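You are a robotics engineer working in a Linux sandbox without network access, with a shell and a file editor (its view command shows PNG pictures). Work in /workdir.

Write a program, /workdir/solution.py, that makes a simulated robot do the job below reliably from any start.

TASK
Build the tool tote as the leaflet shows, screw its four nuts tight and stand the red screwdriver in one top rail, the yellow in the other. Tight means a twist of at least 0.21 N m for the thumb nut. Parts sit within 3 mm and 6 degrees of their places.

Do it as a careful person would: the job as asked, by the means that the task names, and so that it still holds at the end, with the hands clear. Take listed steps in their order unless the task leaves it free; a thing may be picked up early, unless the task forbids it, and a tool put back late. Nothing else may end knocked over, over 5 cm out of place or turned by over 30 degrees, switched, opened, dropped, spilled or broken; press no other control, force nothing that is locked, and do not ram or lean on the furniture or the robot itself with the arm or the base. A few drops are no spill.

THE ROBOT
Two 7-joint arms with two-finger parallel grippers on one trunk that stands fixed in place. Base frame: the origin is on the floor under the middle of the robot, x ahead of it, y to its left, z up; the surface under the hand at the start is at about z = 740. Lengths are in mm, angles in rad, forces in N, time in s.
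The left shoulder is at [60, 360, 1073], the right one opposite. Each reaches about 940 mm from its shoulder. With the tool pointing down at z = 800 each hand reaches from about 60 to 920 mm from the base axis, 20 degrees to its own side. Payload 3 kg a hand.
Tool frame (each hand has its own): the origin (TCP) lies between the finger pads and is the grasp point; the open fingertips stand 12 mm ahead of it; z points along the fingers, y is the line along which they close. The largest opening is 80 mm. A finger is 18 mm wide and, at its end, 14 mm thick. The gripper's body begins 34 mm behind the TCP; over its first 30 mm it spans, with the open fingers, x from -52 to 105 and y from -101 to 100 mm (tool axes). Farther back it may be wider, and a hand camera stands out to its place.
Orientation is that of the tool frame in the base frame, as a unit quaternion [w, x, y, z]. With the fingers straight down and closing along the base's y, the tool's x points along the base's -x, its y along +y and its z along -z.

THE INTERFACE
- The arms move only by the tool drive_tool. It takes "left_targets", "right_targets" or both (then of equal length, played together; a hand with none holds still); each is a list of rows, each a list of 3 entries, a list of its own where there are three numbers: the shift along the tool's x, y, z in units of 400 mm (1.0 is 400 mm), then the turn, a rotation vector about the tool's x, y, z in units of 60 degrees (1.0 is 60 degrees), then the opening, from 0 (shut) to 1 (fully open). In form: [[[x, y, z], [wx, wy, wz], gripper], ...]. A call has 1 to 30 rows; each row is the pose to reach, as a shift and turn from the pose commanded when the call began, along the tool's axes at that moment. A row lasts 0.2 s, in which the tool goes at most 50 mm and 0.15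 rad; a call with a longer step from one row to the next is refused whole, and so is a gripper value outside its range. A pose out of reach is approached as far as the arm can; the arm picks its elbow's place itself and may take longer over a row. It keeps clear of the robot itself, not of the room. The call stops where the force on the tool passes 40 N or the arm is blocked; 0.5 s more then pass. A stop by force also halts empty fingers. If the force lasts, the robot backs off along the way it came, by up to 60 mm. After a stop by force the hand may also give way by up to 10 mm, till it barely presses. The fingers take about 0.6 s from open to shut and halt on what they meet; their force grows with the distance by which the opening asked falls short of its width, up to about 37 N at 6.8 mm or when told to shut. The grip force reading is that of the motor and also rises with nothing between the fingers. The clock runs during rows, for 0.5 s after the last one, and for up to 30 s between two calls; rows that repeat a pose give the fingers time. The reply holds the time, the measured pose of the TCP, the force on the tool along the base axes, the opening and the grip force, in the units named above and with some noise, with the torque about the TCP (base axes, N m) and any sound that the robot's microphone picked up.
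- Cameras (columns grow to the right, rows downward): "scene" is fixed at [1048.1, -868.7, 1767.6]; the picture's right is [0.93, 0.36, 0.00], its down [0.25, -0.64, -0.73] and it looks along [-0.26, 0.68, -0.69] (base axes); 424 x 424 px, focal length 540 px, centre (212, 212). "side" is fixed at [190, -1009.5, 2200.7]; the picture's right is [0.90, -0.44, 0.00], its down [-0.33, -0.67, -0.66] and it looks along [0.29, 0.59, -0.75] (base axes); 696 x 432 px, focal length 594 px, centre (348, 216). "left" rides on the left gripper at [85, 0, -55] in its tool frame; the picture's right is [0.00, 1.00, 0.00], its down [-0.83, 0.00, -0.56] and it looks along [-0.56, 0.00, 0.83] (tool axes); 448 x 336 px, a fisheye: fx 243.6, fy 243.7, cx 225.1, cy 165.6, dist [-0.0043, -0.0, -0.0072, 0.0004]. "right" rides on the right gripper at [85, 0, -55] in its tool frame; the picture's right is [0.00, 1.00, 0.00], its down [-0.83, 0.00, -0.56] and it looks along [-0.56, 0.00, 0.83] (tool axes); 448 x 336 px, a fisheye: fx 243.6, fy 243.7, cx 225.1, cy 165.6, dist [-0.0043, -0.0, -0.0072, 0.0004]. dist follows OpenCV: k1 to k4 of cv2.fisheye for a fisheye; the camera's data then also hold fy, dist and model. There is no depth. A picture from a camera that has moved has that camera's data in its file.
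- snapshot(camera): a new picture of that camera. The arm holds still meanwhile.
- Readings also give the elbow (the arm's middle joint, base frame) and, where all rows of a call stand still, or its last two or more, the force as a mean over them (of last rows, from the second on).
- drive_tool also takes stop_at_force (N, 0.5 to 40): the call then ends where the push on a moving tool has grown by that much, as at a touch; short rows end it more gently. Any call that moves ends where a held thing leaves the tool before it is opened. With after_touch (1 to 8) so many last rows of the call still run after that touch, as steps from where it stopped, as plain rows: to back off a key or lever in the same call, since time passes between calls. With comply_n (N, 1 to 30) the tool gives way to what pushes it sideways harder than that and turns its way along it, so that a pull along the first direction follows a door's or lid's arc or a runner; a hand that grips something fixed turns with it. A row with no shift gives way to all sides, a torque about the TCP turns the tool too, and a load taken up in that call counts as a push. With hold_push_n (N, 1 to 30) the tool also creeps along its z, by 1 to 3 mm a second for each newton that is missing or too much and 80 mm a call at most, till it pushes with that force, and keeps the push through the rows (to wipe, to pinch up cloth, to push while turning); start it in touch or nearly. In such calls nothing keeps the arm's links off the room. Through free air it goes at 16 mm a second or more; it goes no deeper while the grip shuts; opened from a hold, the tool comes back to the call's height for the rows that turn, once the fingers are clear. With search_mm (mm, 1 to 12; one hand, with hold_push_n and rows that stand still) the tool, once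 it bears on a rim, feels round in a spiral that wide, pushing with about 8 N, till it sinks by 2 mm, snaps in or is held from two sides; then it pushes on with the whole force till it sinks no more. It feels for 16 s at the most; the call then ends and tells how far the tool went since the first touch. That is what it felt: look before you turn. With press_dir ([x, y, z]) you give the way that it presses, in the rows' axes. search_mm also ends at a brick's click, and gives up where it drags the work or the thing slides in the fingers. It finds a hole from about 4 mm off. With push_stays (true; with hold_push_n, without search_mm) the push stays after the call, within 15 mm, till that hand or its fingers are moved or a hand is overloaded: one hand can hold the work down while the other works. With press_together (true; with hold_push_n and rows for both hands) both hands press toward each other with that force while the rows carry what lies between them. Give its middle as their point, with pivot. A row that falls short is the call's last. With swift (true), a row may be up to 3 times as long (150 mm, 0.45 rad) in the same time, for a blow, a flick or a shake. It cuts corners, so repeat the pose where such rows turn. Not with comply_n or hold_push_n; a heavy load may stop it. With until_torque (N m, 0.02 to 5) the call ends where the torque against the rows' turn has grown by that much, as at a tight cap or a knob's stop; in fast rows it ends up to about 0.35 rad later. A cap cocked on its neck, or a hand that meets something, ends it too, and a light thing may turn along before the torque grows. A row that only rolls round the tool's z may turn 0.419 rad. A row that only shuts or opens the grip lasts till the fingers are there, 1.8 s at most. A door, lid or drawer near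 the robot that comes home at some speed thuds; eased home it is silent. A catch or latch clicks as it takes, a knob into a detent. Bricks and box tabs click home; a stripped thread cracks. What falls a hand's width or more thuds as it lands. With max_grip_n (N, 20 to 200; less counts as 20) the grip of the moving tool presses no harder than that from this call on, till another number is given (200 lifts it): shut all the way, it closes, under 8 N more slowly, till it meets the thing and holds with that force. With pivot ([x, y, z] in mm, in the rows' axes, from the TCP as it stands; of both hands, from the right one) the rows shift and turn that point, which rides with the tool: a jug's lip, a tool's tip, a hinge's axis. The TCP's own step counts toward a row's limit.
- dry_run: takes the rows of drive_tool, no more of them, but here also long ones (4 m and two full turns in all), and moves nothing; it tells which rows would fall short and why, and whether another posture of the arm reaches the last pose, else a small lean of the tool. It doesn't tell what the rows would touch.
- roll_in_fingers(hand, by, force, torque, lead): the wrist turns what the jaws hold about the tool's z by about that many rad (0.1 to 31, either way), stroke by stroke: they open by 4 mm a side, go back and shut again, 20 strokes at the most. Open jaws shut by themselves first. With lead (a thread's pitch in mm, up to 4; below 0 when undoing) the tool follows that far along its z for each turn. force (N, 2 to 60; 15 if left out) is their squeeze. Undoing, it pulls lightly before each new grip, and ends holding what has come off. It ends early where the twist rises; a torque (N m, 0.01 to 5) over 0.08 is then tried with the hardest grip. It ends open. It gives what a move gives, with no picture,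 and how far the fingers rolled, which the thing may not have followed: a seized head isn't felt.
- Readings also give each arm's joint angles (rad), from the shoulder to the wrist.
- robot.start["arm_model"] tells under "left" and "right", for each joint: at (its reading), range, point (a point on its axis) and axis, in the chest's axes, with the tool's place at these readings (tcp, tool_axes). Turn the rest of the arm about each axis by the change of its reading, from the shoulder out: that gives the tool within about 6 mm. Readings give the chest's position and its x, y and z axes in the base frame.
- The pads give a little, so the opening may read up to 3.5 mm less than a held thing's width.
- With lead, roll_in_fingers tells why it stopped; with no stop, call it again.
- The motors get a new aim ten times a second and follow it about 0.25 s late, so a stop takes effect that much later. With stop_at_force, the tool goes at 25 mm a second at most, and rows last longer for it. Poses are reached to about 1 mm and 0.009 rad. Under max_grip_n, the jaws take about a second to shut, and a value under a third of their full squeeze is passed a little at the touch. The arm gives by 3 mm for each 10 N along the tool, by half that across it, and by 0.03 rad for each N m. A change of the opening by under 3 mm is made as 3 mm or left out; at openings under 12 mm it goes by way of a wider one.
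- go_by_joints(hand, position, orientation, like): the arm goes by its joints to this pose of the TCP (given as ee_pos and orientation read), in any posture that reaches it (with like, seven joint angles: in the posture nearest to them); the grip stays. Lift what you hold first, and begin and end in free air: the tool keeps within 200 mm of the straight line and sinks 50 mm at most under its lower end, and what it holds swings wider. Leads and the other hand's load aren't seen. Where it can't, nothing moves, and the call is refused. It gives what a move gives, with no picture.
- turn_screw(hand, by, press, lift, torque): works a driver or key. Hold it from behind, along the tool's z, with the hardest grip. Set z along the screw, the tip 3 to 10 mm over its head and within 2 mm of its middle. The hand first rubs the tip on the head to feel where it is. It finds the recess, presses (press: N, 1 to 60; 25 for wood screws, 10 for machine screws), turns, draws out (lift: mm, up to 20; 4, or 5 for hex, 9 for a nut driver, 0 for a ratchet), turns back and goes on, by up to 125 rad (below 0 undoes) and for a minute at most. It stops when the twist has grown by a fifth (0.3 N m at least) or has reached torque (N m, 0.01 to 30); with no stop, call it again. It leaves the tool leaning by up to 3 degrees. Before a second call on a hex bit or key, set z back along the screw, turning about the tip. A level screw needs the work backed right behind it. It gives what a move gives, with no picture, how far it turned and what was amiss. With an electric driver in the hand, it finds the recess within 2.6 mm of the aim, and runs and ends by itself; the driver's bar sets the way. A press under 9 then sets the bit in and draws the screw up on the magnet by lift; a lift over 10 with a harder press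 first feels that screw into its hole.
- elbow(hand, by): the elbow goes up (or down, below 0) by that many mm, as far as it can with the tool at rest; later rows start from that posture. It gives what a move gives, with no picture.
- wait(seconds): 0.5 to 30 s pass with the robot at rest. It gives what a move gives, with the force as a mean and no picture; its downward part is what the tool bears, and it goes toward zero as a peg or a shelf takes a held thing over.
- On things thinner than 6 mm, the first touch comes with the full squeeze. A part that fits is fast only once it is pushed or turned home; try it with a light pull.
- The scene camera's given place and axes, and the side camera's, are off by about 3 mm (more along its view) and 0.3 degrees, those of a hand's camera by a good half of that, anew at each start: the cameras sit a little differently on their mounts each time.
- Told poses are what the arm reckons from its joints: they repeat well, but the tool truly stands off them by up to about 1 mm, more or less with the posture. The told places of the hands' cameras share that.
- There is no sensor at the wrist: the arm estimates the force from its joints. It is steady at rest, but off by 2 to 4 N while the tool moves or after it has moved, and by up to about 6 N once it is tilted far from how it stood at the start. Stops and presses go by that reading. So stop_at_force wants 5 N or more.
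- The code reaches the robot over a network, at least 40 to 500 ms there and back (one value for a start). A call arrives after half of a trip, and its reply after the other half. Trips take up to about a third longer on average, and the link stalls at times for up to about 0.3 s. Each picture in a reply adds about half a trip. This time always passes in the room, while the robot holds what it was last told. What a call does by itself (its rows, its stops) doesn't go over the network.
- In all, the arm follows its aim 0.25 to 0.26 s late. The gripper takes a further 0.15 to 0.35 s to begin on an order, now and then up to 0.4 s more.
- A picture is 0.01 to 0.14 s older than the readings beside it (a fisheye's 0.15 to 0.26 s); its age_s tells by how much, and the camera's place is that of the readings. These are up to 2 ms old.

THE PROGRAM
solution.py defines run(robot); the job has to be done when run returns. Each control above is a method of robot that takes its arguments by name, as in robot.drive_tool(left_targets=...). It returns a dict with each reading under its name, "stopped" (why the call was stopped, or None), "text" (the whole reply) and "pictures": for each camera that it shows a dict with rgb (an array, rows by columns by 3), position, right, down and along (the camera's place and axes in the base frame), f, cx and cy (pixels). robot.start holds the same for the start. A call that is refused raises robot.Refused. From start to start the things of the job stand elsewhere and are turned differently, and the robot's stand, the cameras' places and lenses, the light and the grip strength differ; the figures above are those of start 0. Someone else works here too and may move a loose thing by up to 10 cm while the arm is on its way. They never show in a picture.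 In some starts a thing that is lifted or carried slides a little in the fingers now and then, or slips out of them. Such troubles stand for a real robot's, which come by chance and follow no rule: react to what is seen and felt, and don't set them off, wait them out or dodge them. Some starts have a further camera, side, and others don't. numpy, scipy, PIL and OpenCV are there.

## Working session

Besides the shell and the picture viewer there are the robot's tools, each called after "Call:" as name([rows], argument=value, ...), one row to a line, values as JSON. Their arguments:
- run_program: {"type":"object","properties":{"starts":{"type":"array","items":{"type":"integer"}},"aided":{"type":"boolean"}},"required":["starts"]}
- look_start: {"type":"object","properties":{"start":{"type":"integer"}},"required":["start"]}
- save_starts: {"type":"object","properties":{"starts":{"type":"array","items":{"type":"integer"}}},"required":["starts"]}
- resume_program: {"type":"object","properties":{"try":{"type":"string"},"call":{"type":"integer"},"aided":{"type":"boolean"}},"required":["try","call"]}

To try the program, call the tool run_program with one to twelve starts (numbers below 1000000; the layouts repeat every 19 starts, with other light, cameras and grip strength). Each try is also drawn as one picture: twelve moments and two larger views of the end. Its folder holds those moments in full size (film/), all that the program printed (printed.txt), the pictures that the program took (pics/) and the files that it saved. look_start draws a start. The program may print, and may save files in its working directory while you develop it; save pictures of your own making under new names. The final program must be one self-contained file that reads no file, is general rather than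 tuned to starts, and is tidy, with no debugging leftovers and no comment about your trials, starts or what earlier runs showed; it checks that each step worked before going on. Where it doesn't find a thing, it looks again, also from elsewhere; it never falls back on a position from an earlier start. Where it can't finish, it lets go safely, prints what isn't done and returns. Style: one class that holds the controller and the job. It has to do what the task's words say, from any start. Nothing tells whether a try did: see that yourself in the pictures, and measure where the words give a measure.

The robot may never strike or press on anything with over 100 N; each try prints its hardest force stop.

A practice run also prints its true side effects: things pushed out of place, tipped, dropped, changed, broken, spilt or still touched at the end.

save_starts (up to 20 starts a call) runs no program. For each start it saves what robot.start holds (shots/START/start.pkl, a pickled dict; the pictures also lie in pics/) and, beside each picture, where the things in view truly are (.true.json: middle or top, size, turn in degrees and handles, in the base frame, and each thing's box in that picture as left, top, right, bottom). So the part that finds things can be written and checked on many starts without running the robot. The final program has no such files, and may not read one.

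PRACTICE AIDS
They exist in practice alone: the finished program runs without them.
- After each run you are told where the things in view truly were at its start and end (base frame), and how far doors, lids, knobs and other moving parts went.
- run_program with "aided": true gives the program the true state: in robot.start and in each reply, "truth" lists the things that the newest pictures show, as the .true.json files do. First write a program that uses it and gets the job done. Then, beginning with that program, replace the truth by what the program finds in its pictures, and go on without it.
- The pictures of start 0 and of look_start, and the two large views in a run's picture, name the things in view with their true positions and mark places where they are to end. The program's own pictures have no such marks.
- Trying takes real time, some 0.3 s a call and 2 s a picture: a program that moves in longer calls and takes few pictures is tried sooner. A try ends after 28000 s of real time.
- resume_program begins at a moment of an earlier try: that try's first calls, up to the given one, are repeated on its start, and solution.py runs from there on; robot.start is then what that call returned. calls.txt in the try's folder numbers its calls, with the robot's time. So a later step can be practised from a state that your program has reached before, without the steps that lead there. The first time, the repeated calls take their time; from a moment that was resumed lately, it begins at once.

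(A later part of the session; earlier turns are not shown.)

```bash
cd /workdir && wc -l src/* && cat src/80_job.py
```

```text
   201 src/10_geometry.py
   352 src/20_parts.py
   202 src/30_vision.py
   227 src/35_find.py
    88 src/40_paths.py
   225 src/50_arms.py
   368 src/55_look.py
   261 src/60_plan.py
   293 src/65_handle.py
    91 src/70_nuts.py
   167 src/80_job.py
    25 src/dev.txt
  2500 total
    # ------------------------------------------------------------ the steps of the leaflet

    def bring_floor(self):
        """Do the next thing that leads to the floor lying where both hands can work on it, with room around.

        Tells whether there was anything to do.
        """
        if self.drag is None and self.site_cost(self.floor) > (8 if self.drags < 3 else 25):
            self.drag = self.plan_drag()
            if not self.drag and self.site_cost(self.floor) > 25:
                raise Trouble("the floor can't be brought within reach")
        route = self.drag.route if self.drag else [self.floor]
        parts = [p for p in self.small() if self.misplaced(p, route)]
        if self.clear_way(parts, route):
            return True
        shut = [] if self.drag or self.drags > 3 else [test for test in map(self.shut_out, parts) if test(self.floor)]
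        freeing = shut and self.plan_drag(parts)
        if freeing and not all(test(freeing.route[-1]) for test in shut):
            self.drag = freeing
        elif parts and self.drag and not self.drag.wary:
            self.drag = self.plan_drag(parts) or self.drag
            self.drag.wary = True
        elif self.block_home is not None:
            self.return_block(self.kept_free(route))
        elif self.drag:
            drag, self.drag, self.drags, self.pulled_for = self.drag, None, self.drags + 1, []
            self.drag_floor(drag)
        else:
            self.sited = not self.wanted("post")
            return False
        return True

    def go_on_with(self, hand):
        """Take the part in a hand to a free spot, or else to its seat; by way of the other hand if it is held the wrong way."""
        part, keep_off = self.held[hand], self.kept_free([self.floor])
        part.pose = self.tcp(hand) @ part.grasp

        def onward(part, hold):
            aside = part.kind in SMALL and (self.plan_aside(part, keep_off, lambda p: self.handy(p, keep_off), hold)
                                            or self.plan_aside(part, NOTHING, lambda p: True, hold))
            return aside or part.kind == self.due() and self.plan_seat(part, hold)

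        move = onward(part, Hold(hand, inv(part.grasp), 0, 0))
        if move and hasattr(move, "seat"):
            (self.set_nut if part.kind == "nut" else self.put_in)(move)
        elif move:
            self.set_down(hand, move.place)
        else:
            plan = self.plan_hand_over(hand, onward)
            if not plan:
                raise Trouble(f"a {KINDS[part.kind].name} is held the wrong way")
            self.hand_over(hand, plan)

    def rescue(self, part):
        """Take up a part that has fallen over, or make room for that. Tells whether anything could be done."""
        keep_off, ways = self.kept_free([self.floor]), GRASPS[part.kind] + SIDE_GRASPS[part.kind]

        def holds(turn, ways):
            found = self.holds(part, self.cloud(part), ways=turned(turn, ways))
            found = sorted(found, key=lambda hold: hold.cost + hold.cramp - (hold.hand == "left"))
            return [hold._replace(grasp=inv(turn) @ hold.grasp) for hold in found]

        def direct(turn):
            if part.kind in SMALL:
                moves = [self.if_at(part, part.pose @ turn, lambda p: self.plan_aside(p, keep_off, lambda q: self.handy(q, keep_off)))]
            else:
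                moves = (self.plan_seat(part, hold) for hold in holds(turn, GRASPS[part.kind])[:30])
            return next((move for move in moves if move and move.cost < 16), None)

        def passed_on(turn):
            return next((hold for hold in holds(turn, ways)[:30] if any(takings(part.kind, hold.grasp))), None)

        def free(p):
            return any(hold.cramp < 1.8 and ((inv(turn) @ hold.grasp)[2, 2] < -0.8 or any(takings(p.kind, inv(turn) @ hold.grasp)))
                       for turn in guises(p) for hold in self.holds(p, self.cloud(p), ways=turned(turn, ways)))

        for test, turn in itertools.product((direct, passed_on), guises(part)):
            hold = test(turn)
            if hold:
                self.pick(SimpleNamespace(part=part, hand=hold.hand, grasp=turn @ hold.grasp))
                part.grasp = part.grasp @ squared(part.kind, turn @ hold.grasp) @ inv(squared(part.kind, hold.grasp))
                return True
        return any(self.clear_around(part, keep_off, turned(turn, ways)) for turn in guises(part)) or self.slide(part, free)

    def step(self):
        """Do the next thing that is due. Tells whether there was one."""
        for hand in filter(self.held.get, HANDS):
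            self.go_on_with(hand)
            return True
        for nut in self.built:
            if not nut.fast:
                self.come_to_nut(nut)
                return True
        if any(fallen(part.pose) and self.rescue(part) for part in self.loose):
            return True
        kind = self.due()
        if not kind:
            return False
        parts = [p for p in self.loose if p.kind == kind]
        move = min(filter(None, map(self.plan_seat, parts)), default=None,
                   key=lambda m: m.cost + apart(m.part.pose, SITE) / 200)
        keep_off = self.kept_free([self.floor])
        easy_post = kind == "post" and move and move.cost < 4
        if len(self.built) > 1 and not self.sited and not easy_post and self.bring_floor():
            return True
        if kind in DRIVERS and self.block_home is not None:
            self.return_block(keep_off)
        elif move:
            (self.set_nut if kind == "nut" else self.put_in)(move)
        elif not (kind in SMALL and self.put_aside(parts, keep_off, self.plan_seat)
                  or self.make_room(parts, keep_off, self.plan_seat)):
            if self.margin < 2:
                raise Trouble(f"a {KINDS[kind].name} can't be brought to its place")
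            self.margin = 1.0
        return True

    def take_stock(self):
        """Get the hands clear and find out anew where everything is."""
        suspect = self.aim.get(self.busy)
        if all(self.held.values()):
            self.let_go(self.busy)
        for hand in HANDS:
            self.back_off(hand)
        for hand in sorted(HANDS, key=lambda h: h == self.busy) if self.busy else ():
            self.go_home(hand)
        self.drag, self.sited = None, self.sited and len(self.wanted("short")) < 2
        self.survey(suspect)

    def leave(self):
        """Put back what is still in a hand, and take the hands away."""
        for hand, part in self.held.items():
            try:
                if part:
                    T = raised(part.origin, 30) @ inv(part.grasp)
                    self.travel(hand, T if self.reaches(hand, T) and T[2, 2] < -0.5 else self.home(hand))
                    self.feel(hand, raised(self.aim[hand], TABLE - self.aim[hand][2, 3]), 6)
                    self.let_go(hand)
                self.back_off(hand)
                self.go_home(hand)
            except (Trouble, self.robot.Refused) as trouble:
                print(f"While leaving: {trouble}.")

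    def build(self):
        """Do the job. After any trouble, take stock and go on from there, as long as the work advances."""
        troubles, idle, lost = 0, 0, True
        while troubles < 8 and idle < 25:
            before = sum(p.fast for p in self.built)
            try:
                if lost:
                    self.take_stock()
                lost = False
                checkpoint(self)
                if not self.step():
                    break
            except (Trouble, ValueError, self.robot.Refused) as trouble:
                print(f"Taking stock again: {trouble}.")
                log("TROUBLE", trouble, ">".join(f.name for f in traceback.extract_tb(trouble.__traceback__)))
                troubles, lost = troubles + 1, True
            troubles, idle = (0, 0) if sum(p.fast for p in self.built) > before else (troubles, idle + 1)
        self.leave()
        self.built = [p for p in self.built if p.fast]
        undone = [f"{len(self.wanted(kind))} x {info.name}" for kind, info in KINDS.items() if self.wanted(kind)]
        print("Not done: " + ", ".join(undone) + "." if undone else "The tote is built.")


def run(robot):
    ToteBuilder(robot).build()
```

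```bash
cd /workdir && cat src/60_plan.py
```

```text
    # ------------------------------------------------------------ planning

    def way_cost(self, hand, way, opening, cloud, least):
        """What it costs for the hand to pass these poses with little room; 0 if it can't."""
        if not all(T[2, 2] < -0.5 and self.reaches(hand, T) for T in way):
            return 0.0
        gap = 25.0
        for T in way:
            gap = min(gap, self.room(hand, T, opening, cloud))
            if gap < least:
                return 0.0
        return (26 - gap) / 10

    def approach(self, hand, part, grasp):
        """The poses that the hand passes to take a part."""
        T = stance(part.pose) @ grasp
        return [T, T @ pose(z=-45), self.pulled_in(hand, T @ pose(z=-110), 6), raised(T, lift(part.kind))]

    def holds(self, part, cloud, hands=HANDS, ways=None):
        """The ways to get hold of a part, those with the cheapest grasp first."""
        for (cost, grasp), hand in itertools.product(GRASPS[part.kind] if ways is None else ways, hands):
            T, opening = stance(part.pose) @ grasp, gape(part.kind, grasp)
            tight = T[2, 2] < -0.5 and fingertips(T, opening) > TABLE + 0.5 and self.reaches(hand, T) and \
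                self.way_cost(hand, self.approach(hand, part, grasp), opening, cloud, self.margin)
            if tight and not pinched(T, opening, span(part.kind, grasp), above(cloud, T[2, 3] - 45)):
                yield Hold(hand, grasp, cost, tight + abs(T[1, 3] - self.shoulder[hand][1]) / 1000)

    def plan(self, part, places, entry, hold=None, ways=None, keep_off=NOTHING):
        """The cheapest move of a part, with this hold or any, to one of the (cost, pose) places from that height down."""
        cloud, best = self.cloud(part), None
        there = heap(cloud, keep_off)
        for hand, grasp, cost, cramp in [hold] if hold else self.holds(part, cloud, ways=ways):
            if best and cost + 1 > best.cost:
                break
            held, first = squared(part.kind, grasp), split(self.shoulder[hand], part.pose @ grasp)[6]
            for (extra, place), turn in itertools.product(places, turns(part.kind)):
                T = place @ turn @ held
                facing = (self.floor[:2, 3] - T[:2, 3]) @ T[:2, 0] / 300 if entry else 0.0
                total = cost + cramp + extra + 0.5 + facing
                if (best and total >= best.cost) or not self.reaches(hand, T):
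                    continue
                total += abs(split(self.shoulder[hand], T)[6] - first) / 300
                if best and total >= best.cost:
                    continue
                way = [raised(T, h) for h in (0, entry / 2, entry + HOVER)] + [T @ pose(z=-30)]
                tight = self.way_cost(hand, way, KINDS[part.kind].width + 12, there, 2.5)
                if tight and (not best or total + tight / 2 < best.cost):
                    best = SimpleNamespace(cost=total + tight / 2, part=part, hand=hand, grasp=grasp, place=place @ turn)
        return best

    def plan_seat(self, part, hold=None):
        """The cheapest move of a part into the tote."""
        places = [(0.0, self.floor @ seat) for seat in self.wanted(part.kind)]
        if part.kind == "nut" and hold and hold.grasp[2, 2] > -0.995:
            return None
        move = self.plan(part, places, KINDS[part.kind].entry, hold, UPRIGHT_ON_NUT if part.kind == "nut" else None)
        if move:
            move.seat = inv(self.floor) @ move.place
        return move

    def handy(self, part, keep_off):
        """Whether a part could be picked up with little lean if these points were in the way too."""
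        limit, hands = (1, ["right"]) if part.kind == "nut" else (5, HANDS)
        ways = [way for way in GRASPS[part.kind] if way[0] < limit]
        return any(self.holds(part, heap(self.cloud(part), keep_off), hands, ways))

    def hemmed(self, part, tote):
        """Whether the screwdrivers and the finished tote will leave the hands too little room at a part."""
        return not any(hold.cramp < 2.2 and hold.cost < 9 for hold in self.holds(part, heap(tote, self.block_at_home())))

    def block_at_home(self):
        """Points on the screwdrivers and their block, where it belongs."""
        load = self.block_load()
        back = pose() if self.block_home is None else self.block_home @ inv(load[0].pose)
        return heap(*(carry(back @ p.pose, SKINS[p.kind]) for p in load))

    def if_moved(self, parts, shift, test, part):
        """What the test would say of a part if these parts were shifted."""
        poses = [p.pose for p in parts]
        for p in parts:
            p.pose = shift @ p.pose
        answer = test(part)
        for p, T in zip(parts, poses):
            p.pose = T
        return answer

    def if_at(self, part, place, test):
        return self.if_moved([part], place @ inv(part.pose), test, part)

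    def plan_aside(self, part, keep_off, good, hold=None):
        """The cheapest move of a part to a free spot that passes the test, away from these points."""
        if not (hold.grasp[2, 2] < -0.5 if hold else any(self.holds(part, self.cloud(part)))):
            return None
        tree = cKDTree(np.unique(np.r_[self.cloud(part), keep_off][:, :2].round(), axis=0))
        spots = np.stack(np.meshgrid(np.arange(540, 880, 12), np.arange(self.right_edge, 460, 12), [0]), -1).reshape(-1, 3)
        spots = spots[tree.query(spots[:, :2], distance_upper_bound=30)[0] > 26]
        if hold:
            spots = spots[np.linalg.norm((spots - self.shoulder[hold.hand])[:, :2], axis=1) < 800]
        places = []
        for yaw in range(0, min(KINDS[part.kind].turn, 180) or 1, 30):
            rims = spots[:, None] + carry(pose(yaw=yaw), footprint(part.kind))
            gaps = tree.query(rims[..., :2], distance_upper_bound=80)[0].min(1).clip(0, 80)
            inside = ((rims[..., :2] > (NEAR_EDGE + 10, self.right_edge + 10)) & (rims[..., :1] < LEAFLET_FOOT - 20)).all((1, 2))
            for (x, y, _), gap in zip(spots[inside & (gaps > 14)], gaps[inside & (gaps > 14)]):
                T = pose(x, y, TABLE, yaw)
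                cost = max((38 - gap) / 10, (gap - 38) / 60) + apart(T, part.pose) / 600 + max(0, y + 150) / 200
                cost += max(0, NEAR_EDGE + 80 - x) / 80 if part.kind == "nut" else 0            # it may roll
                places += [(cost, T @ pose(yaw=half)) for half in range(0, KINDS[part.kind].turn or 1, 180)]
        places = (p for p in sorted(places, key=lambda p: p[0])[:900] if self.if_at(part, p[1], good))
        for _ in range(8):
            move = self.plan(part, list(itertools.islice(places, 8)), 0, hold, keep_off=keep_off)
            if move:
                return move
        return None

    def plan_hand_over(self, giver, good):
        """Where the part in one hand is to be held, and how the other one takes it so that the test is passed."""
        part, taker, cloud = self.held[giver], OTHER[giver], self.cloud()
        given = inv(part.grasp)
        for turn, grasp in itertools.islice(takings(part.kind, given, 2.5), 40):
            taken = turn @ grasp
            down, across = given[:3, 2] + taken[:3, 2], SIDE[giver] * (taken[:3, 2] - given[:3, 2])
            level = np.eye(4)
            down = down if np.linalg.norm(down) > 0.1 else given[:3, 0]
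            level[:3, :3] = Rotation.align_vectors([(0, 1, 0), -UP], [unit(across), unit(down)])[0].as_matrix()
            level = level @ pose(*-given[:3, 3])
            for z, (x, y), pitch in itertools.product((880, 930, 980, 1030), MEETINGS, (0, -30, 30, -60, 60)):
                place = twist([x, y, z, 0, pitch, 0]) @ level
                ways = [(giver, place @ given), (giver, place @ given @ pose(z=-60)),
                        (taker, place @ taken), (taker, place @ taken @ pose(z=-110))]
                if all(self.reaches(hand, T, 20) and self.room(hand, T, 80, cloud) > 20 for hand, T in ways):
                    twin = SimpleNamespace(kind=part.kind, pose=place @ turn)
                    if good(twin, Hold(taker, grasp, 0, 0)):
                        return SimpleNamespace(place=place, turn=turn, grasp=grasp)
                    break
        return None

    def plan_slide(self, part, ways, shifts, good):
        """The first of these slides after which the part lies free and passes the test. It may slide off the rack or the floor."""
        cloud, points, down = self.cloud(part), carry(part.pose, SKINS[part.kind])[:, :2], fallen(part.pose)
        if carry(part.pose, SKINS[part.kind])[:, 2].min() > TABLE + (30 if down else 10):
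            return None
        bases = [p for p in self.stands + self.built if p.kind == "rack" and (down or part.kind in BOARDS) or down and p.kind == "floor"]
        under = [(SHAPES[p.kind], self.floor if p.kind == "floor" else p.pose) for p in bases if down]
        beside, everything = (cKDTree(np.unique(heap(self.cloud(part, *but), self.block_at_home())[:, :2].round(), axis=0))
                              for but in (bases, [] if down else bases))
        points = np.unique((points / 6).round(), axis=0) * 6
        borne = (points + points.mean(0)) / 2 if down else points          # what has to stay over the table
        starts = sorted(itertools.islice(self.holds(part, cloud, ways=ways), 60), key=lambda hold: hold.cost + hold.cramp)[:12]
        end, sunk = grounded(part.kind, part.pose) if down else part.pose, buried(part.kind, part.pose, under)
        for shift in shifts if starts else ():
            route = np.linspace((0, 0), shift, 9)
            if everything.query(points + shift)[0].min() < 6 or (borne + shift < (NEAR_EDGE, self.right_edge)).any():
                continue
            overlap = (beside.query(points + route[:, None], distance_upper_bound=6)[0] < 6).sum(1)
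            if overlap.max() > overlap[0] or any(buried(part.kind, pose(*step) @ part.pose, under) > sunk + 0.01 for step in route):
                continue
            for hand, grasp, _, _ in starts:
                way = [pose(*step) @ stance(part.pose) @ grasp for step in route[:0:-2]]
                if self.way_cost(hand, way, gape(part.kind, grasp), cloud, self.margin):
                    if self.if_at(part, pose(*shift) @ end, good):
                        return SimpleNamespace(part=part, hand=hand, grasp=grasp, shift=pose(*shift))
                    break
        return None

    def plan_fingertip_slide(self, part, good):
        """A slide by the fingertips. A part that has fallen may have far to go, and along the ribs of the rack."""
        racks = [p.pose for p in self.stands if p.kind == "rack" and fallen(part.pose)]
        steps, axes = (range(-300, 301, 25), racks[0][:2, :2]) if racks else (range(-150, 151, 25), np.eye(2))
        shifts = sorted(itertools.product(steps, repeat=2), key=lambda s: np.hypot(*s))[1:]
        return self.plan_slide(part, on_top(part), shifts @ axes.T, good)

    def in_reach(self, part, *but):
        """Whether a hand could get at a part, were the other small parts and these things not there."""
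        return any(hold.cramp < 2.2 for hold in self.holds(part, self.cloud(*self.small(), *but), ways=touches(part)))

    def block_load(self):
        """The screwdrivers' block and the screwdrivers in it."""
        return [p for p in self.stands + self.loose if p.kind in ("block",) + DRIVERS]

    def small(self, *but):
        return [p for p in self.loose if p.kind in SMALL and not any(p is b for b in but)]

    def plan_pull(self, shift):
        """A pull of the screwdrivers' block along its length by the screwdriver that goes ahead, small parts apart."""
        block, *drivers = load = self.block_load()
        driver = max(drivers, key=lambda p: p.pose[:2, 3] @ shift)
        route = [pose(*shift * share) for share in (0.25, 0.5, 0.75, 1.0)]
        swept = np.concatenate([carry(T @ block.pose, footprint("block")) for T in route])
        around = self.cloud(*load, *self.small())
        on_table = (swept[:, :2] > (NEAR_EDGE, self.right_edge - 20)).all()
        if on_table and cKDTree(around[:, :2]).query(swept[:, :2])[0].min() > 8:
            for hand, grasp, _, _ in self.holds(driver, self.cloud(driver)):
                if self.way_cost(hand, [T @ driver.pose @ grasp for T in route], gape("red", grasp), self.cloud(*load), 4):
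                    return SimpleNamespace(part=driver, hand=hand, grasp=grasp, shift=route[-1], swept=swept)
        return None

    def site_cost(self, T):
        """How badly the floor at T suits: the right hand turns all nuts, the left one brings all boards."""
        def lack(hand, kind, height):
            spots = [(T @ seat)[:3, 3] + (0, 0, height) for seat in KINDS[kind].seats]
            return max(0.0, 15 - min(posture(self.shoulder[hand], tool(p)).stretch for p in spots))

        points = carry(T, FLOOR_RIM)
        tall = [carry(p.pose, (x, 0, 0)) for p in self.loose if p.kind in DRIVERS + ("handle",)
                for x in ((-60, 0, 60) if p.kind == "handle" else (0,))]
        crowded = max([0.0] + [135 - np.linalg.norm((points - p)[:, :2], axis=1).min() for p in tall])
        return lack("right", "nut", 15) + lack("left", "short", 62) / 3 + lack("left", "long", 62) / 3 + \
            max(0.0, NEAR_EDGE - points[:, 0].min()) + crowded / 10

    def shut_out(self, part):
        """A test of whether the floor and its posts, at some pose, would keep the hands from a part."""
        posts = merged([(SHAPES[k], seat) for k in ("floor", "post") for seat in KINDS[k].seats])
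        points, cloud = skin(posts, 10), self.cloud(*self.small(), *self.block_load(), *self.built)
        holds = list(itertools.islice(self.holds(part, cloud, ways=touches(part)), 30))
        return lambda T: not any(self.way_cost(hand, self.approach(hand, part, grasp), gape(part.kind, grasp),
                                               heap(carry(T, points)), 10) for hand, grasp, _, _ in holds)

    def routes(self, stuck):
        """Ways to drag the floor to a good site, as lists of its poses, the best first. The stuck parts can't be moved yet."""
        fixed = cKDTree(np.concatenate([carry(p.pose, SKINS[p.kind]) for p in self.stands])[:, :2])
        small = [(carry(p.pose, footprint(p.kind)), any(p is s for s in stuck),
                  (1 + (p.kind == "rail")) * (1 if self.handy(p, NOTHING) else 2)) for p in self.small()]
        start = np.r_[self.floor[:2, 3], yaw_of(self.floor)]
        slack = min(20.0, fixed.query(carry(self.floor, FLOOR_RIM)[:, :2])[0].min() - 1)
        sites = []
        for x, y, yaw in itertools.product((612, 630, 650, 670), range(-150, 70, 20), range(0, 180, 10)):
            T = pose(x, y, TABLE, yaw)
            gap = fixed.query(carry(T, FLOOR_RIM)[:, :2])[0].min()
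            if gap > 20:
                margin = np.mean([self.site_cost(T @ pose(yaw=a)) for a in (-4, 4)])
                sites.append((margin + max(0, 50 - gap) / 20 + apart(T, SITE) / 100, T))
        tests = [self.shut_out(p) for p in stuck]
        sites = [(cost + 6 * sum(test(T) for test in tests), T) for cost, T in sorted(sites, key=lambda s: s[0])[:60]]
        found = []
        for (cost, T), half in itertools.product(sorted(sites, key=lambda s: s[0])[:30], (0, 180)):
            end = np.r_[T[:2, 3], start[2] + wrap(yaw_of(T) + half - start[2])]
            for shares in BENDS if abs(end[2] - start[2]) < 125 else ():
                via = start + (end - start) * shares
                steps = np.r_[np.linspace(start, via, 6)[1:], np.linspace(via, end, 6)[1:]]
                route = [pose(x, y, TABLE, yaw) for x, y, yaw in steps]
                rims = np.array([carry(P, FLOOR_RIM)[:, :2] for P in route])
                if fixed.query(rims)[0].min() > slack and rims[..., 0].min() > NEAR_EDGE - 40:
                    blocked = sum(intrusion(route, points) / 2 if fast else effort * (intrusion(route, points) > 0)
                                  for points, fast, effort in small)
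                    found.append((cost + blocked + abs(end[2] - start[2]) / 60 + np.std(shares), route))
        return [route for _, route in sorted(found, key=lambda f: f[0])]

    def plan_drag(self, stuck=()):
        """A route for the floor, and the post, hand and grasp to drag it by: if it can be, the post that leads."""
        cloud = heap(*(carry(p.pose, SKINS[p.kind]) for p in self.loose if p.kind in DRIVERS + BOARDS))
        for route in self.routes(stuck)[:40]:
            ways = [(cost + strain([self.floor] + route, post.seat) / 15, post, grasp) for post in self.built
                    if post.kind == "post" for cost, grasp in GRASPS["post"] if cost < 7]
            for (_, post, grasp), hand in itertools.product(sorted(ways, key=lambda way: way[0]), HANDS[::-1]):
                way = [self.floor @ post.seat @ grasp @ pose(z=-110)] + [T @ post.seat @ grasp for T in [self.floor] + route]
                yaws = [split(self.shoulder[hand], T)[6] for T in way]
                if np.abs(np.diff(yaws)).max() < 90 and self.way_cost(hand, way, 52, cloud, 10):
                    return SimpleNamespace(route=route, post=post, hand=hand, grasp=grasp, wary=bool(stuck))
        return None
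```

```bash
cd /workdir && cat src/65_handle.py
```

```text
    # ------------------------------------------------------------ handling

    def come_to(self, hand, part, grasp):
        """Come near a part along the tool's axis, looking at it twice."""
        self.opening[hand] = gape(part.kind, grasp)
        first = stance(part.pose) @ grasp @ pose(z=-110)
        if part.kind == "handle" and not fallen(part.pose):     # seen edge-on, it is too like the ribs of the rack
            first = min((first @ pose(y=y) for y in (35, -35)), key=lambda T: apart(T, pose(*self.shoulder[hand])))
        self.travel(hand, self.pulled_in(hand, first, 6), rest=2)
        self.sight(hand, part, 4)
        self.move(hand, self.pulled_in(hand, stance(part.pose) @ grasp @ pose(z=-45), 2), step=25, rest=2)
        self.sight(hand, part, 1.5)

    def take_hold(self, hand, part, grasp):
        name, thick = KINDS[part.kind].name, span(part.kind, grasp)
        self.come_to(hand, part, grasp)
        goal = stance(part.pose) @ grasp
        thin = fingertips(goal, self.opening[hand]) < TABLE + 2.2       # then the table is felt for, to get a hold at all
        self.move(hand, goal @ pose(z=-28), step=25)
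        if self.feel(hand, raised(goal, -4 * thin), 8 - 3 * thin):
            if apart3(self.tcp(hand), goal) > 4.5:
                raise Trouble(f"the fingers met something on the way to a {name}")
            self.move(hand, raised(self.aim[hand], self.over(hand, self.aim[hand]) + (1.8 if thin else 2.8)), rest=1)
        if self.grip(hand, 0) > thick + 2.5 and fallen(part.pose) and not self.held[OTHER[hand]]:
            self.move(hand, raised(self.aim[hand], 8), step=4, rest=3)  # once it is free, it turns straight between the pads
            goal = raised(goal, 8)
        if not thick - 4.5 < self.width(hand) < thick + 2.5:
            self.missed.append(part)
            raise Trouble(f"the fingers did not close on a {name}")
        miss = untwist(inv(self.tcp(hand)) @ goal)
        part.grasp, part.span = twist(miss * BETWEEN_PADS) @ inv(squared(part.kind, grasp)), thick

    def pick(self, move):
        hand, part = move.hand, move.part
        self.take_hold(hand, part, move.grasp)
        self.held[hand], part.origin, self.margin = part, stance(part.pose), 4.0
        self.loose = [p for p in self.loose if p is not part]
        self.move(hand, self.pulled_in(hand, raised(self.aim[hand], lift(part.kind)), 1), step=10)

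    def let_go(self, hand):
        """Open a little, and draw back along the tool's axis."""
        self.held[hand] = None
        self.grip(hand, min(80.0, self.width(hand) + 12))
        self.move(hand, self.pulled_in(hand, self.aim[hand] @ pose(z=-45), 0), step=15, rest=2)

    def set_down(self, hand, place):
        part = self.held[hand]
        self.travel(hand, raised(place, 40) @ inv(part.grasp), rest=2)
        if self.sight_held([self.look(hand)], 3):
            self.move(hand, raised(place, 10) @ inv(part.grasp), step=15)
        self.feel(hand, raised(place, -4) @ inv(part.grasp), 6)
        part.pose = place
        self.loose.append(part)
        self.let_go(hand)
        self.sight(hand, part, 2)

    def hand_over(self, giver, plan):
        """Hold a part out, and take it with the other hand."""
        part, taker = self.held[giver], OTHER[giver]
        self.travel(giver, plan.place @ inv(part.grasp), rest=2)
        self.sight_held([self.look(giver)], 3)
        taken = SimpleNamespace(kind=part.kind, pose=self.tcp(giver) @ part.grasp @ plan.turn, origin=part.origin)
        self.take_hold(taker, taken, plan.grasp)
        self.held[taker] = taken
        self.let_go(giver)
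        self.move(giver, self.aim[giver] @ pose(z=-50))
        self.travel(giver, self.home(giver))
        self.sight_held([self.look(taker)], 3)

    def put_aside(self, parts, keep_off, good=None):
        """Take the first of the parts that can be taken to a free spot. Tells whether there was one."""
        for part in parts:
            move = self.plan_aside(part, keep_off, good or (lambda p: self.handy(p, keep_off)))
            if move:
                self.pick(move)
                self.set_down(move.hand, move.place)
                return True
        return False

    def line_up(self, hand, seat, height, spread):
        """Bring the held part to this height over the seat. Gives the tool's pose for the seat itself."""
        part = self.held[hand]
        for _ in range(5):
            own = self.look(hand)
            seen = self.tote_in(own, spread)
            if part.kind != "rail" or np.linalg.norm(carry(seen, seat[:3, 3]) - carry(self.floor, seat[:3, 3])) > 3:
                self.floor = seen
            if not self.sight_held([own] + self.side_views(hand, 2), spread):
                raise Trouble(f"a {KINDS[part.kind].name} has moved in the fingers")
            goal = upright(self.floor @ seat) @ inv(part.grasp)
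            points = carry(part.grasp, ends(part.kind))
            miss = carry(raised(goal, height), points) - carry(self.tcp(hand), points)
            across, down = np.linalg.norm(miss[:, :2], axis=1).max(), -miss[:, 2].mean()
            log("miss", round(across, 2), round(down, 1))
            if across > 2 and down > 2:
                self.move(hand, raised(goal, height + down), step=10, turn=3)
            if across > 0.5 or abs(down) > 2:
                self.settle(hand, raised(goal, height), points)
            if across < 1.5 and abs(down) < 2:
                break
            spread = 1
        return goal

    def bring_over(self, move, seat):
        """Hold a part well above its seat, with the other hand looking on where its own camera can't tell."""
        hand, part = move.hand, move.part
        if not self.held[hand]:
            if part.kind == "rail":                         # in the hand it hides its rods, so they are looked at first
                self.opening[hand] = 80.0
                self.floor = self.tote_in(self.look_from(hand, raised(self.floor @ seat, 30) @ move.grasp), 3)
            self.pick(move)
        self.travel(hand, raised(self.floor @ seat, KINDS[part.kind].entry + HOVER) @ inv(part.grasp), rest=2)
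        spot = self.lookout(OTHER[hand]) if part.kind in BOARDS + DRIVERS else None
        if spot is not None:
            self.opening[OTHER[hand]] = 80.0
            self.travel(OTHER[hand], spot, rest=2)

    def over(self, hand, goal):
        return self.tcp(hand)[2, 3] - goal[2, 3]

    def lower(self, hand, goal):
        """Lower the held part toward its seat. Gives how far over it the part stays."""
        part = self.held[hand]
        entry = KINDS[part.kind].entry
        if part.kind in ("long", "rail") and self.over(hand, goal) > entry:
            if self.feel(hand, raised(goal, entry - 9), 7) and self.over(hand, goal) > entry - 5:
                return entry
            self.sight_held([self.look(hand)] + self.side_views(hand, 2), 3)
            slope = np.ptp(carry(self.tcp(hand) @ part.grasp, ends(part.kind))[:, 2])
            log("slope", round(slope, 1))
            if slope > 5:                                   # its far end has caught, which the arm can't feel
                return entry
        self.feel(hand, raised(goal, -4), 7)
        if 2.3 < self.over(hand, goal) < 12:
            log("height0", part.kind, round(self.over(hand, goal), 1))
            self.feel(hand, raised(goal, -4), 7)
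        return self.over(hand, goal)

    def put_in(self, move):
        """Take a part, lower it into its seat and see that it sits there."""
        hand, part, info = move.hand, move.part, KINDS[move.part.kind]
        self.bring_over(move, move.seat)
        height = info.entry
        for attempt, (dx, dy, yaw) in enumerate(DITHER):
            goal = self.line_up(hand, move.seat @ pose(dx, dy, 0, yaw), height + 5, 1 if attempt else 3)
            height = self.lower(hand, goal)
            log("height", part.kind, attempt, round(height, 1))
            if height < (12 if part.kind == "rail" else 2.3):       # a rail that is on its rods drops the rest
                break
            self.move(hand, raised(self.aim[hand], height + 5 - self.over(hand, goal)), step=5, rest=2)
        else:
            raise Trouble(f"a {info.name} does not go into its place")
        self.felt_home = move.seat
        self.let_go(hand)
        own, placed = self.look(hand), [(SHAPES[part.kind], self.floor @ move.seat)]
        self.floor = self.tote_in(own, 1.5, placed)
        if not self.find_in_seat([own] + self.side_views(hand, 2, placed), part.kind, move.seat, [self.hand_at(hand)]):
            raise Trouble(f"a {info.name} is not seen in its place")

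    def slide_board(self, board, good):
        """Draw a long board along its slot, so that the hand can take it beside the handle board."""
        shifts = [side * length * board.pose[:2, 0] for length in (60, 70, 50) for side in (1, -1)]
        move = self.plan_slide(board, AT_BOARD_END, shifts, good)
        if move:
            self.take_hold(move.hand, board, move.grasp)
            self.move(move.hand, raised(move.shift @ stance(board.pose) @ move.grasp, 0.5), step=8, stop_at_force=15)
            board.pose = upright(self.tcp(move.hand) @ board.grasp)
            self.let_go(move.hand)
        return bool(move)

    def slide(self, part, good):
        """Draw a part over the table with the fingertips on its top, to where the fingers can get around it."""
        move = self.plan_fingertip_slide(part, good)
        if not move:
            return False
        hand = move.hand
        self.come_to(hand, part, move.grasp)
        self.move(hand, raised(stance(part.pose) @ move.grasp, 6), step=20)
        self.feel(hand, raised(stance(part.pose) @ move.grasp, -6), 5)
        start = self.aim[hand]
        path = between(self.shoulder[hand], start, move.shift @ start, 10)
        self.drive(hand, [start] * 8 + path, hold_push_n=8, press_dir=(-start[2, :3]).tolist())
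        part.pose = pose(*(self.tcp(hand) - start)[:2, 3]) @ part.pose
        self.move(hand, raised(self.aim[hand], 10), step=10)
        self.move(hand, self.aim[hand] @ pose(z=-60), rest=2)
        if fallen(part.pose):
            raise Trouble(f"a {KINDS[part.kind].name} that had fallen was drawn into the open")
        self.sight(hand, part, 8)
        return True

    def pull_block(self, move, keep_off):
        """Pull the screwdrivers' block, unless a part has to be taken out of its way first."""
        tree = cKDTree(move.swept[:, :2])
        blocking = [p for p in self.small() if tree.query(carry(p.pose, footprint(p.kind))[:, :2])[0].min() < 8]
        if blocking:
            return self.put_aside(blocking, np.r_[keep_off, move.swept])
        hand, driver, block = move.hand, move.part, self.block_load()[0]
        self.block_home = block.pose if self.block_home is None else self.block_home
        self.take_hold(hand, driver, move.grasp)
        start = self.aim[hand]
        self.move(hand, move.shift @ start, step=8, stop_at_force=12)
        for part in self.block_load():
            part.pose = pose(*(self.aim[hand] - start)[:2, 3]) @ part.pose
        self.let_go(hand)
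        if apart(block.pose, self.block_home) < 20:
            self.block_home = None
        return True

    def shift_block(self, part, keep_off, good):
        """Pull the screwdrivers' block aside if only that lets a hand move the part."""
        def movable(p):
            loose, self.loose = self.loose, [q for q in self.loose if q is p or q.kind not in SMALL]
            move = self.in_reach(p) and (self.plan_aside(p, keep_off, lambda q: self.handy(q, keep_off))
                                         or p.kind == "rail" and self.plan_fingertip_slide(p, good))
            self.loose = loose
            return move

        load = self.block_load()
        if len(load) < 3 or sum(p is part for p in self.pulled_for) > 1 or movable(part):
            return False
        for length, side in itertools.product((40, 70, 100, 130, 160), (1, -1)):
            shift = load[0].pose[:2, 0] * side * length
            move = self.plan_pull(shift)
            if move and self.if_moved(load, pose(*shift), movable, part) and self.pull_block(move, keep_off):
                self.pulled_for += [part] if self.block_home is not None else []
                return True
        return False

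    def return_block(self, keep_off):
        """Pull the screwdrivers' block back to where it stood."""
        block = self.block_load()[0]
        along = block.pose[:2, 0]
        move = self.plan_pull(along * (along @ (self.block_home - block.pose)[:2, 3]))
        if not (move and self.pull_block(move, keep_off)):
            raise Trouble("the screwdrivers' block can't be put back")

    def clear_around(self, part, keep_off, ways=None):
        """Take away one of the small parts that keep the hand from this one."""
        others = self.small(part)
        for hold in itertools.islice(self.holds(part, self.cloud(part, *others), ways=ways or touches(part)), 12):
            way = self.approach(hold.hand, part, hold.grasp)

            def clear(p):
                return self.way_cost(hold.hand, way, gape(part.kind, hold.grasp), heap(carry(p.pose, SKINS[p.kind])), 4)

            if self.put_aside([p for p in others if not clear(p)], keep_off, lambda p: clear(p) and self.handy(p, keep_off)):
                return True
        return False

    def kept_free(self, route):
        """Points that parts must not be put near: the floor's route, the tote at its end, the block's way back."""
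        return heap(carry(route[-1], FINISHED), self.block_at_home(), *(carry(T, FLOOR_RIM * 1.15) for T in route))

    def make_room(self, parts, keep_off, good):
        """Do one thing that brings one of the parts nearer to passing the test. Tells whether there was one."""
        return any(p.kind == "long" and self.slide_board(p, good) for p in parts) or \
            any(p.kind == "rail" and self.slide(p, good) for p in parts) or \
            any(self.in_reach(p) and self.clear_around(p, keep_off) for p in parts) or \
            any(p.kind in SMALL and self.shift_block(p, keep_off, good) for p in parts) or \
            any(not self.in_reach(p) and self.clear_around(p, keep_off) for p in parts)

    def misplaced(self, part, route):
        """Whether a part lies on the floor's route, or would be out of reach once the tote stands at its end."""
        return len(route) > 1 and intrusion(route, carry(part.pose, SKINS[part.kind])) > 0 or \
            self.hemmed(part, carry(route[-1], FINISHED))

    def clear_way(self, parts, route):
        """Do one thing toward getting these parts out of the way. Tells whether there was one."""
        keep_off, parts = self.kept_free(route), sorted(parts, key=lambda p: p.kind != "rail")
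        return self.put_aside(parts, keep_off, lambda p: self.handy(p, keep_off) and not self.misplaced(p, route)) or \
            self.make_room([p for p in parts if not self.handy(p, NOTHING)], keep_off,
                           lambda p: self.handy(p, NOTHING) or not self.misplaced(p, route))

    def drag_floor(self, drag):
        """Drag the floor by one of its posts."""
        hand, post = drag.hand, SimpleNamespace(kind="post", pose=self.floor @ drag.post.seat)
        self.built = [p for p in self.built if p is not drag.post]
        try:
            self.take_hold(hand, post, drag.grasp)
        finally:
            self.built.append(drag.post)
        stops = [self.aim[hand]] + [T @ drag.post.seat @ drag.grasp for T in drag.route]
        self.drive(hand, [T for A, B in zip(stops, stops[1:]) for T in between(self.shoulder[hand], A, B, 12, 4)])
        self.floor = drag.route[-1]
        self.let_go(hand)
        self.look_at_tote(hand)
        if any(intrusion(drag.route + [self.floor], carry(p.pose, SKINS[p.kind])) > 20 for p in self.small()):
            raise Trouble("the floor may have pushed a part along")

    def look_at_tote(self, hand):
        spot = self.floor[:3, 3] + (-30, 0, 250)
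        self.floor = self.tote_in(self.look_from(hand, tool(spot, self.bearing(hand, spot) / 2)), 9)
```

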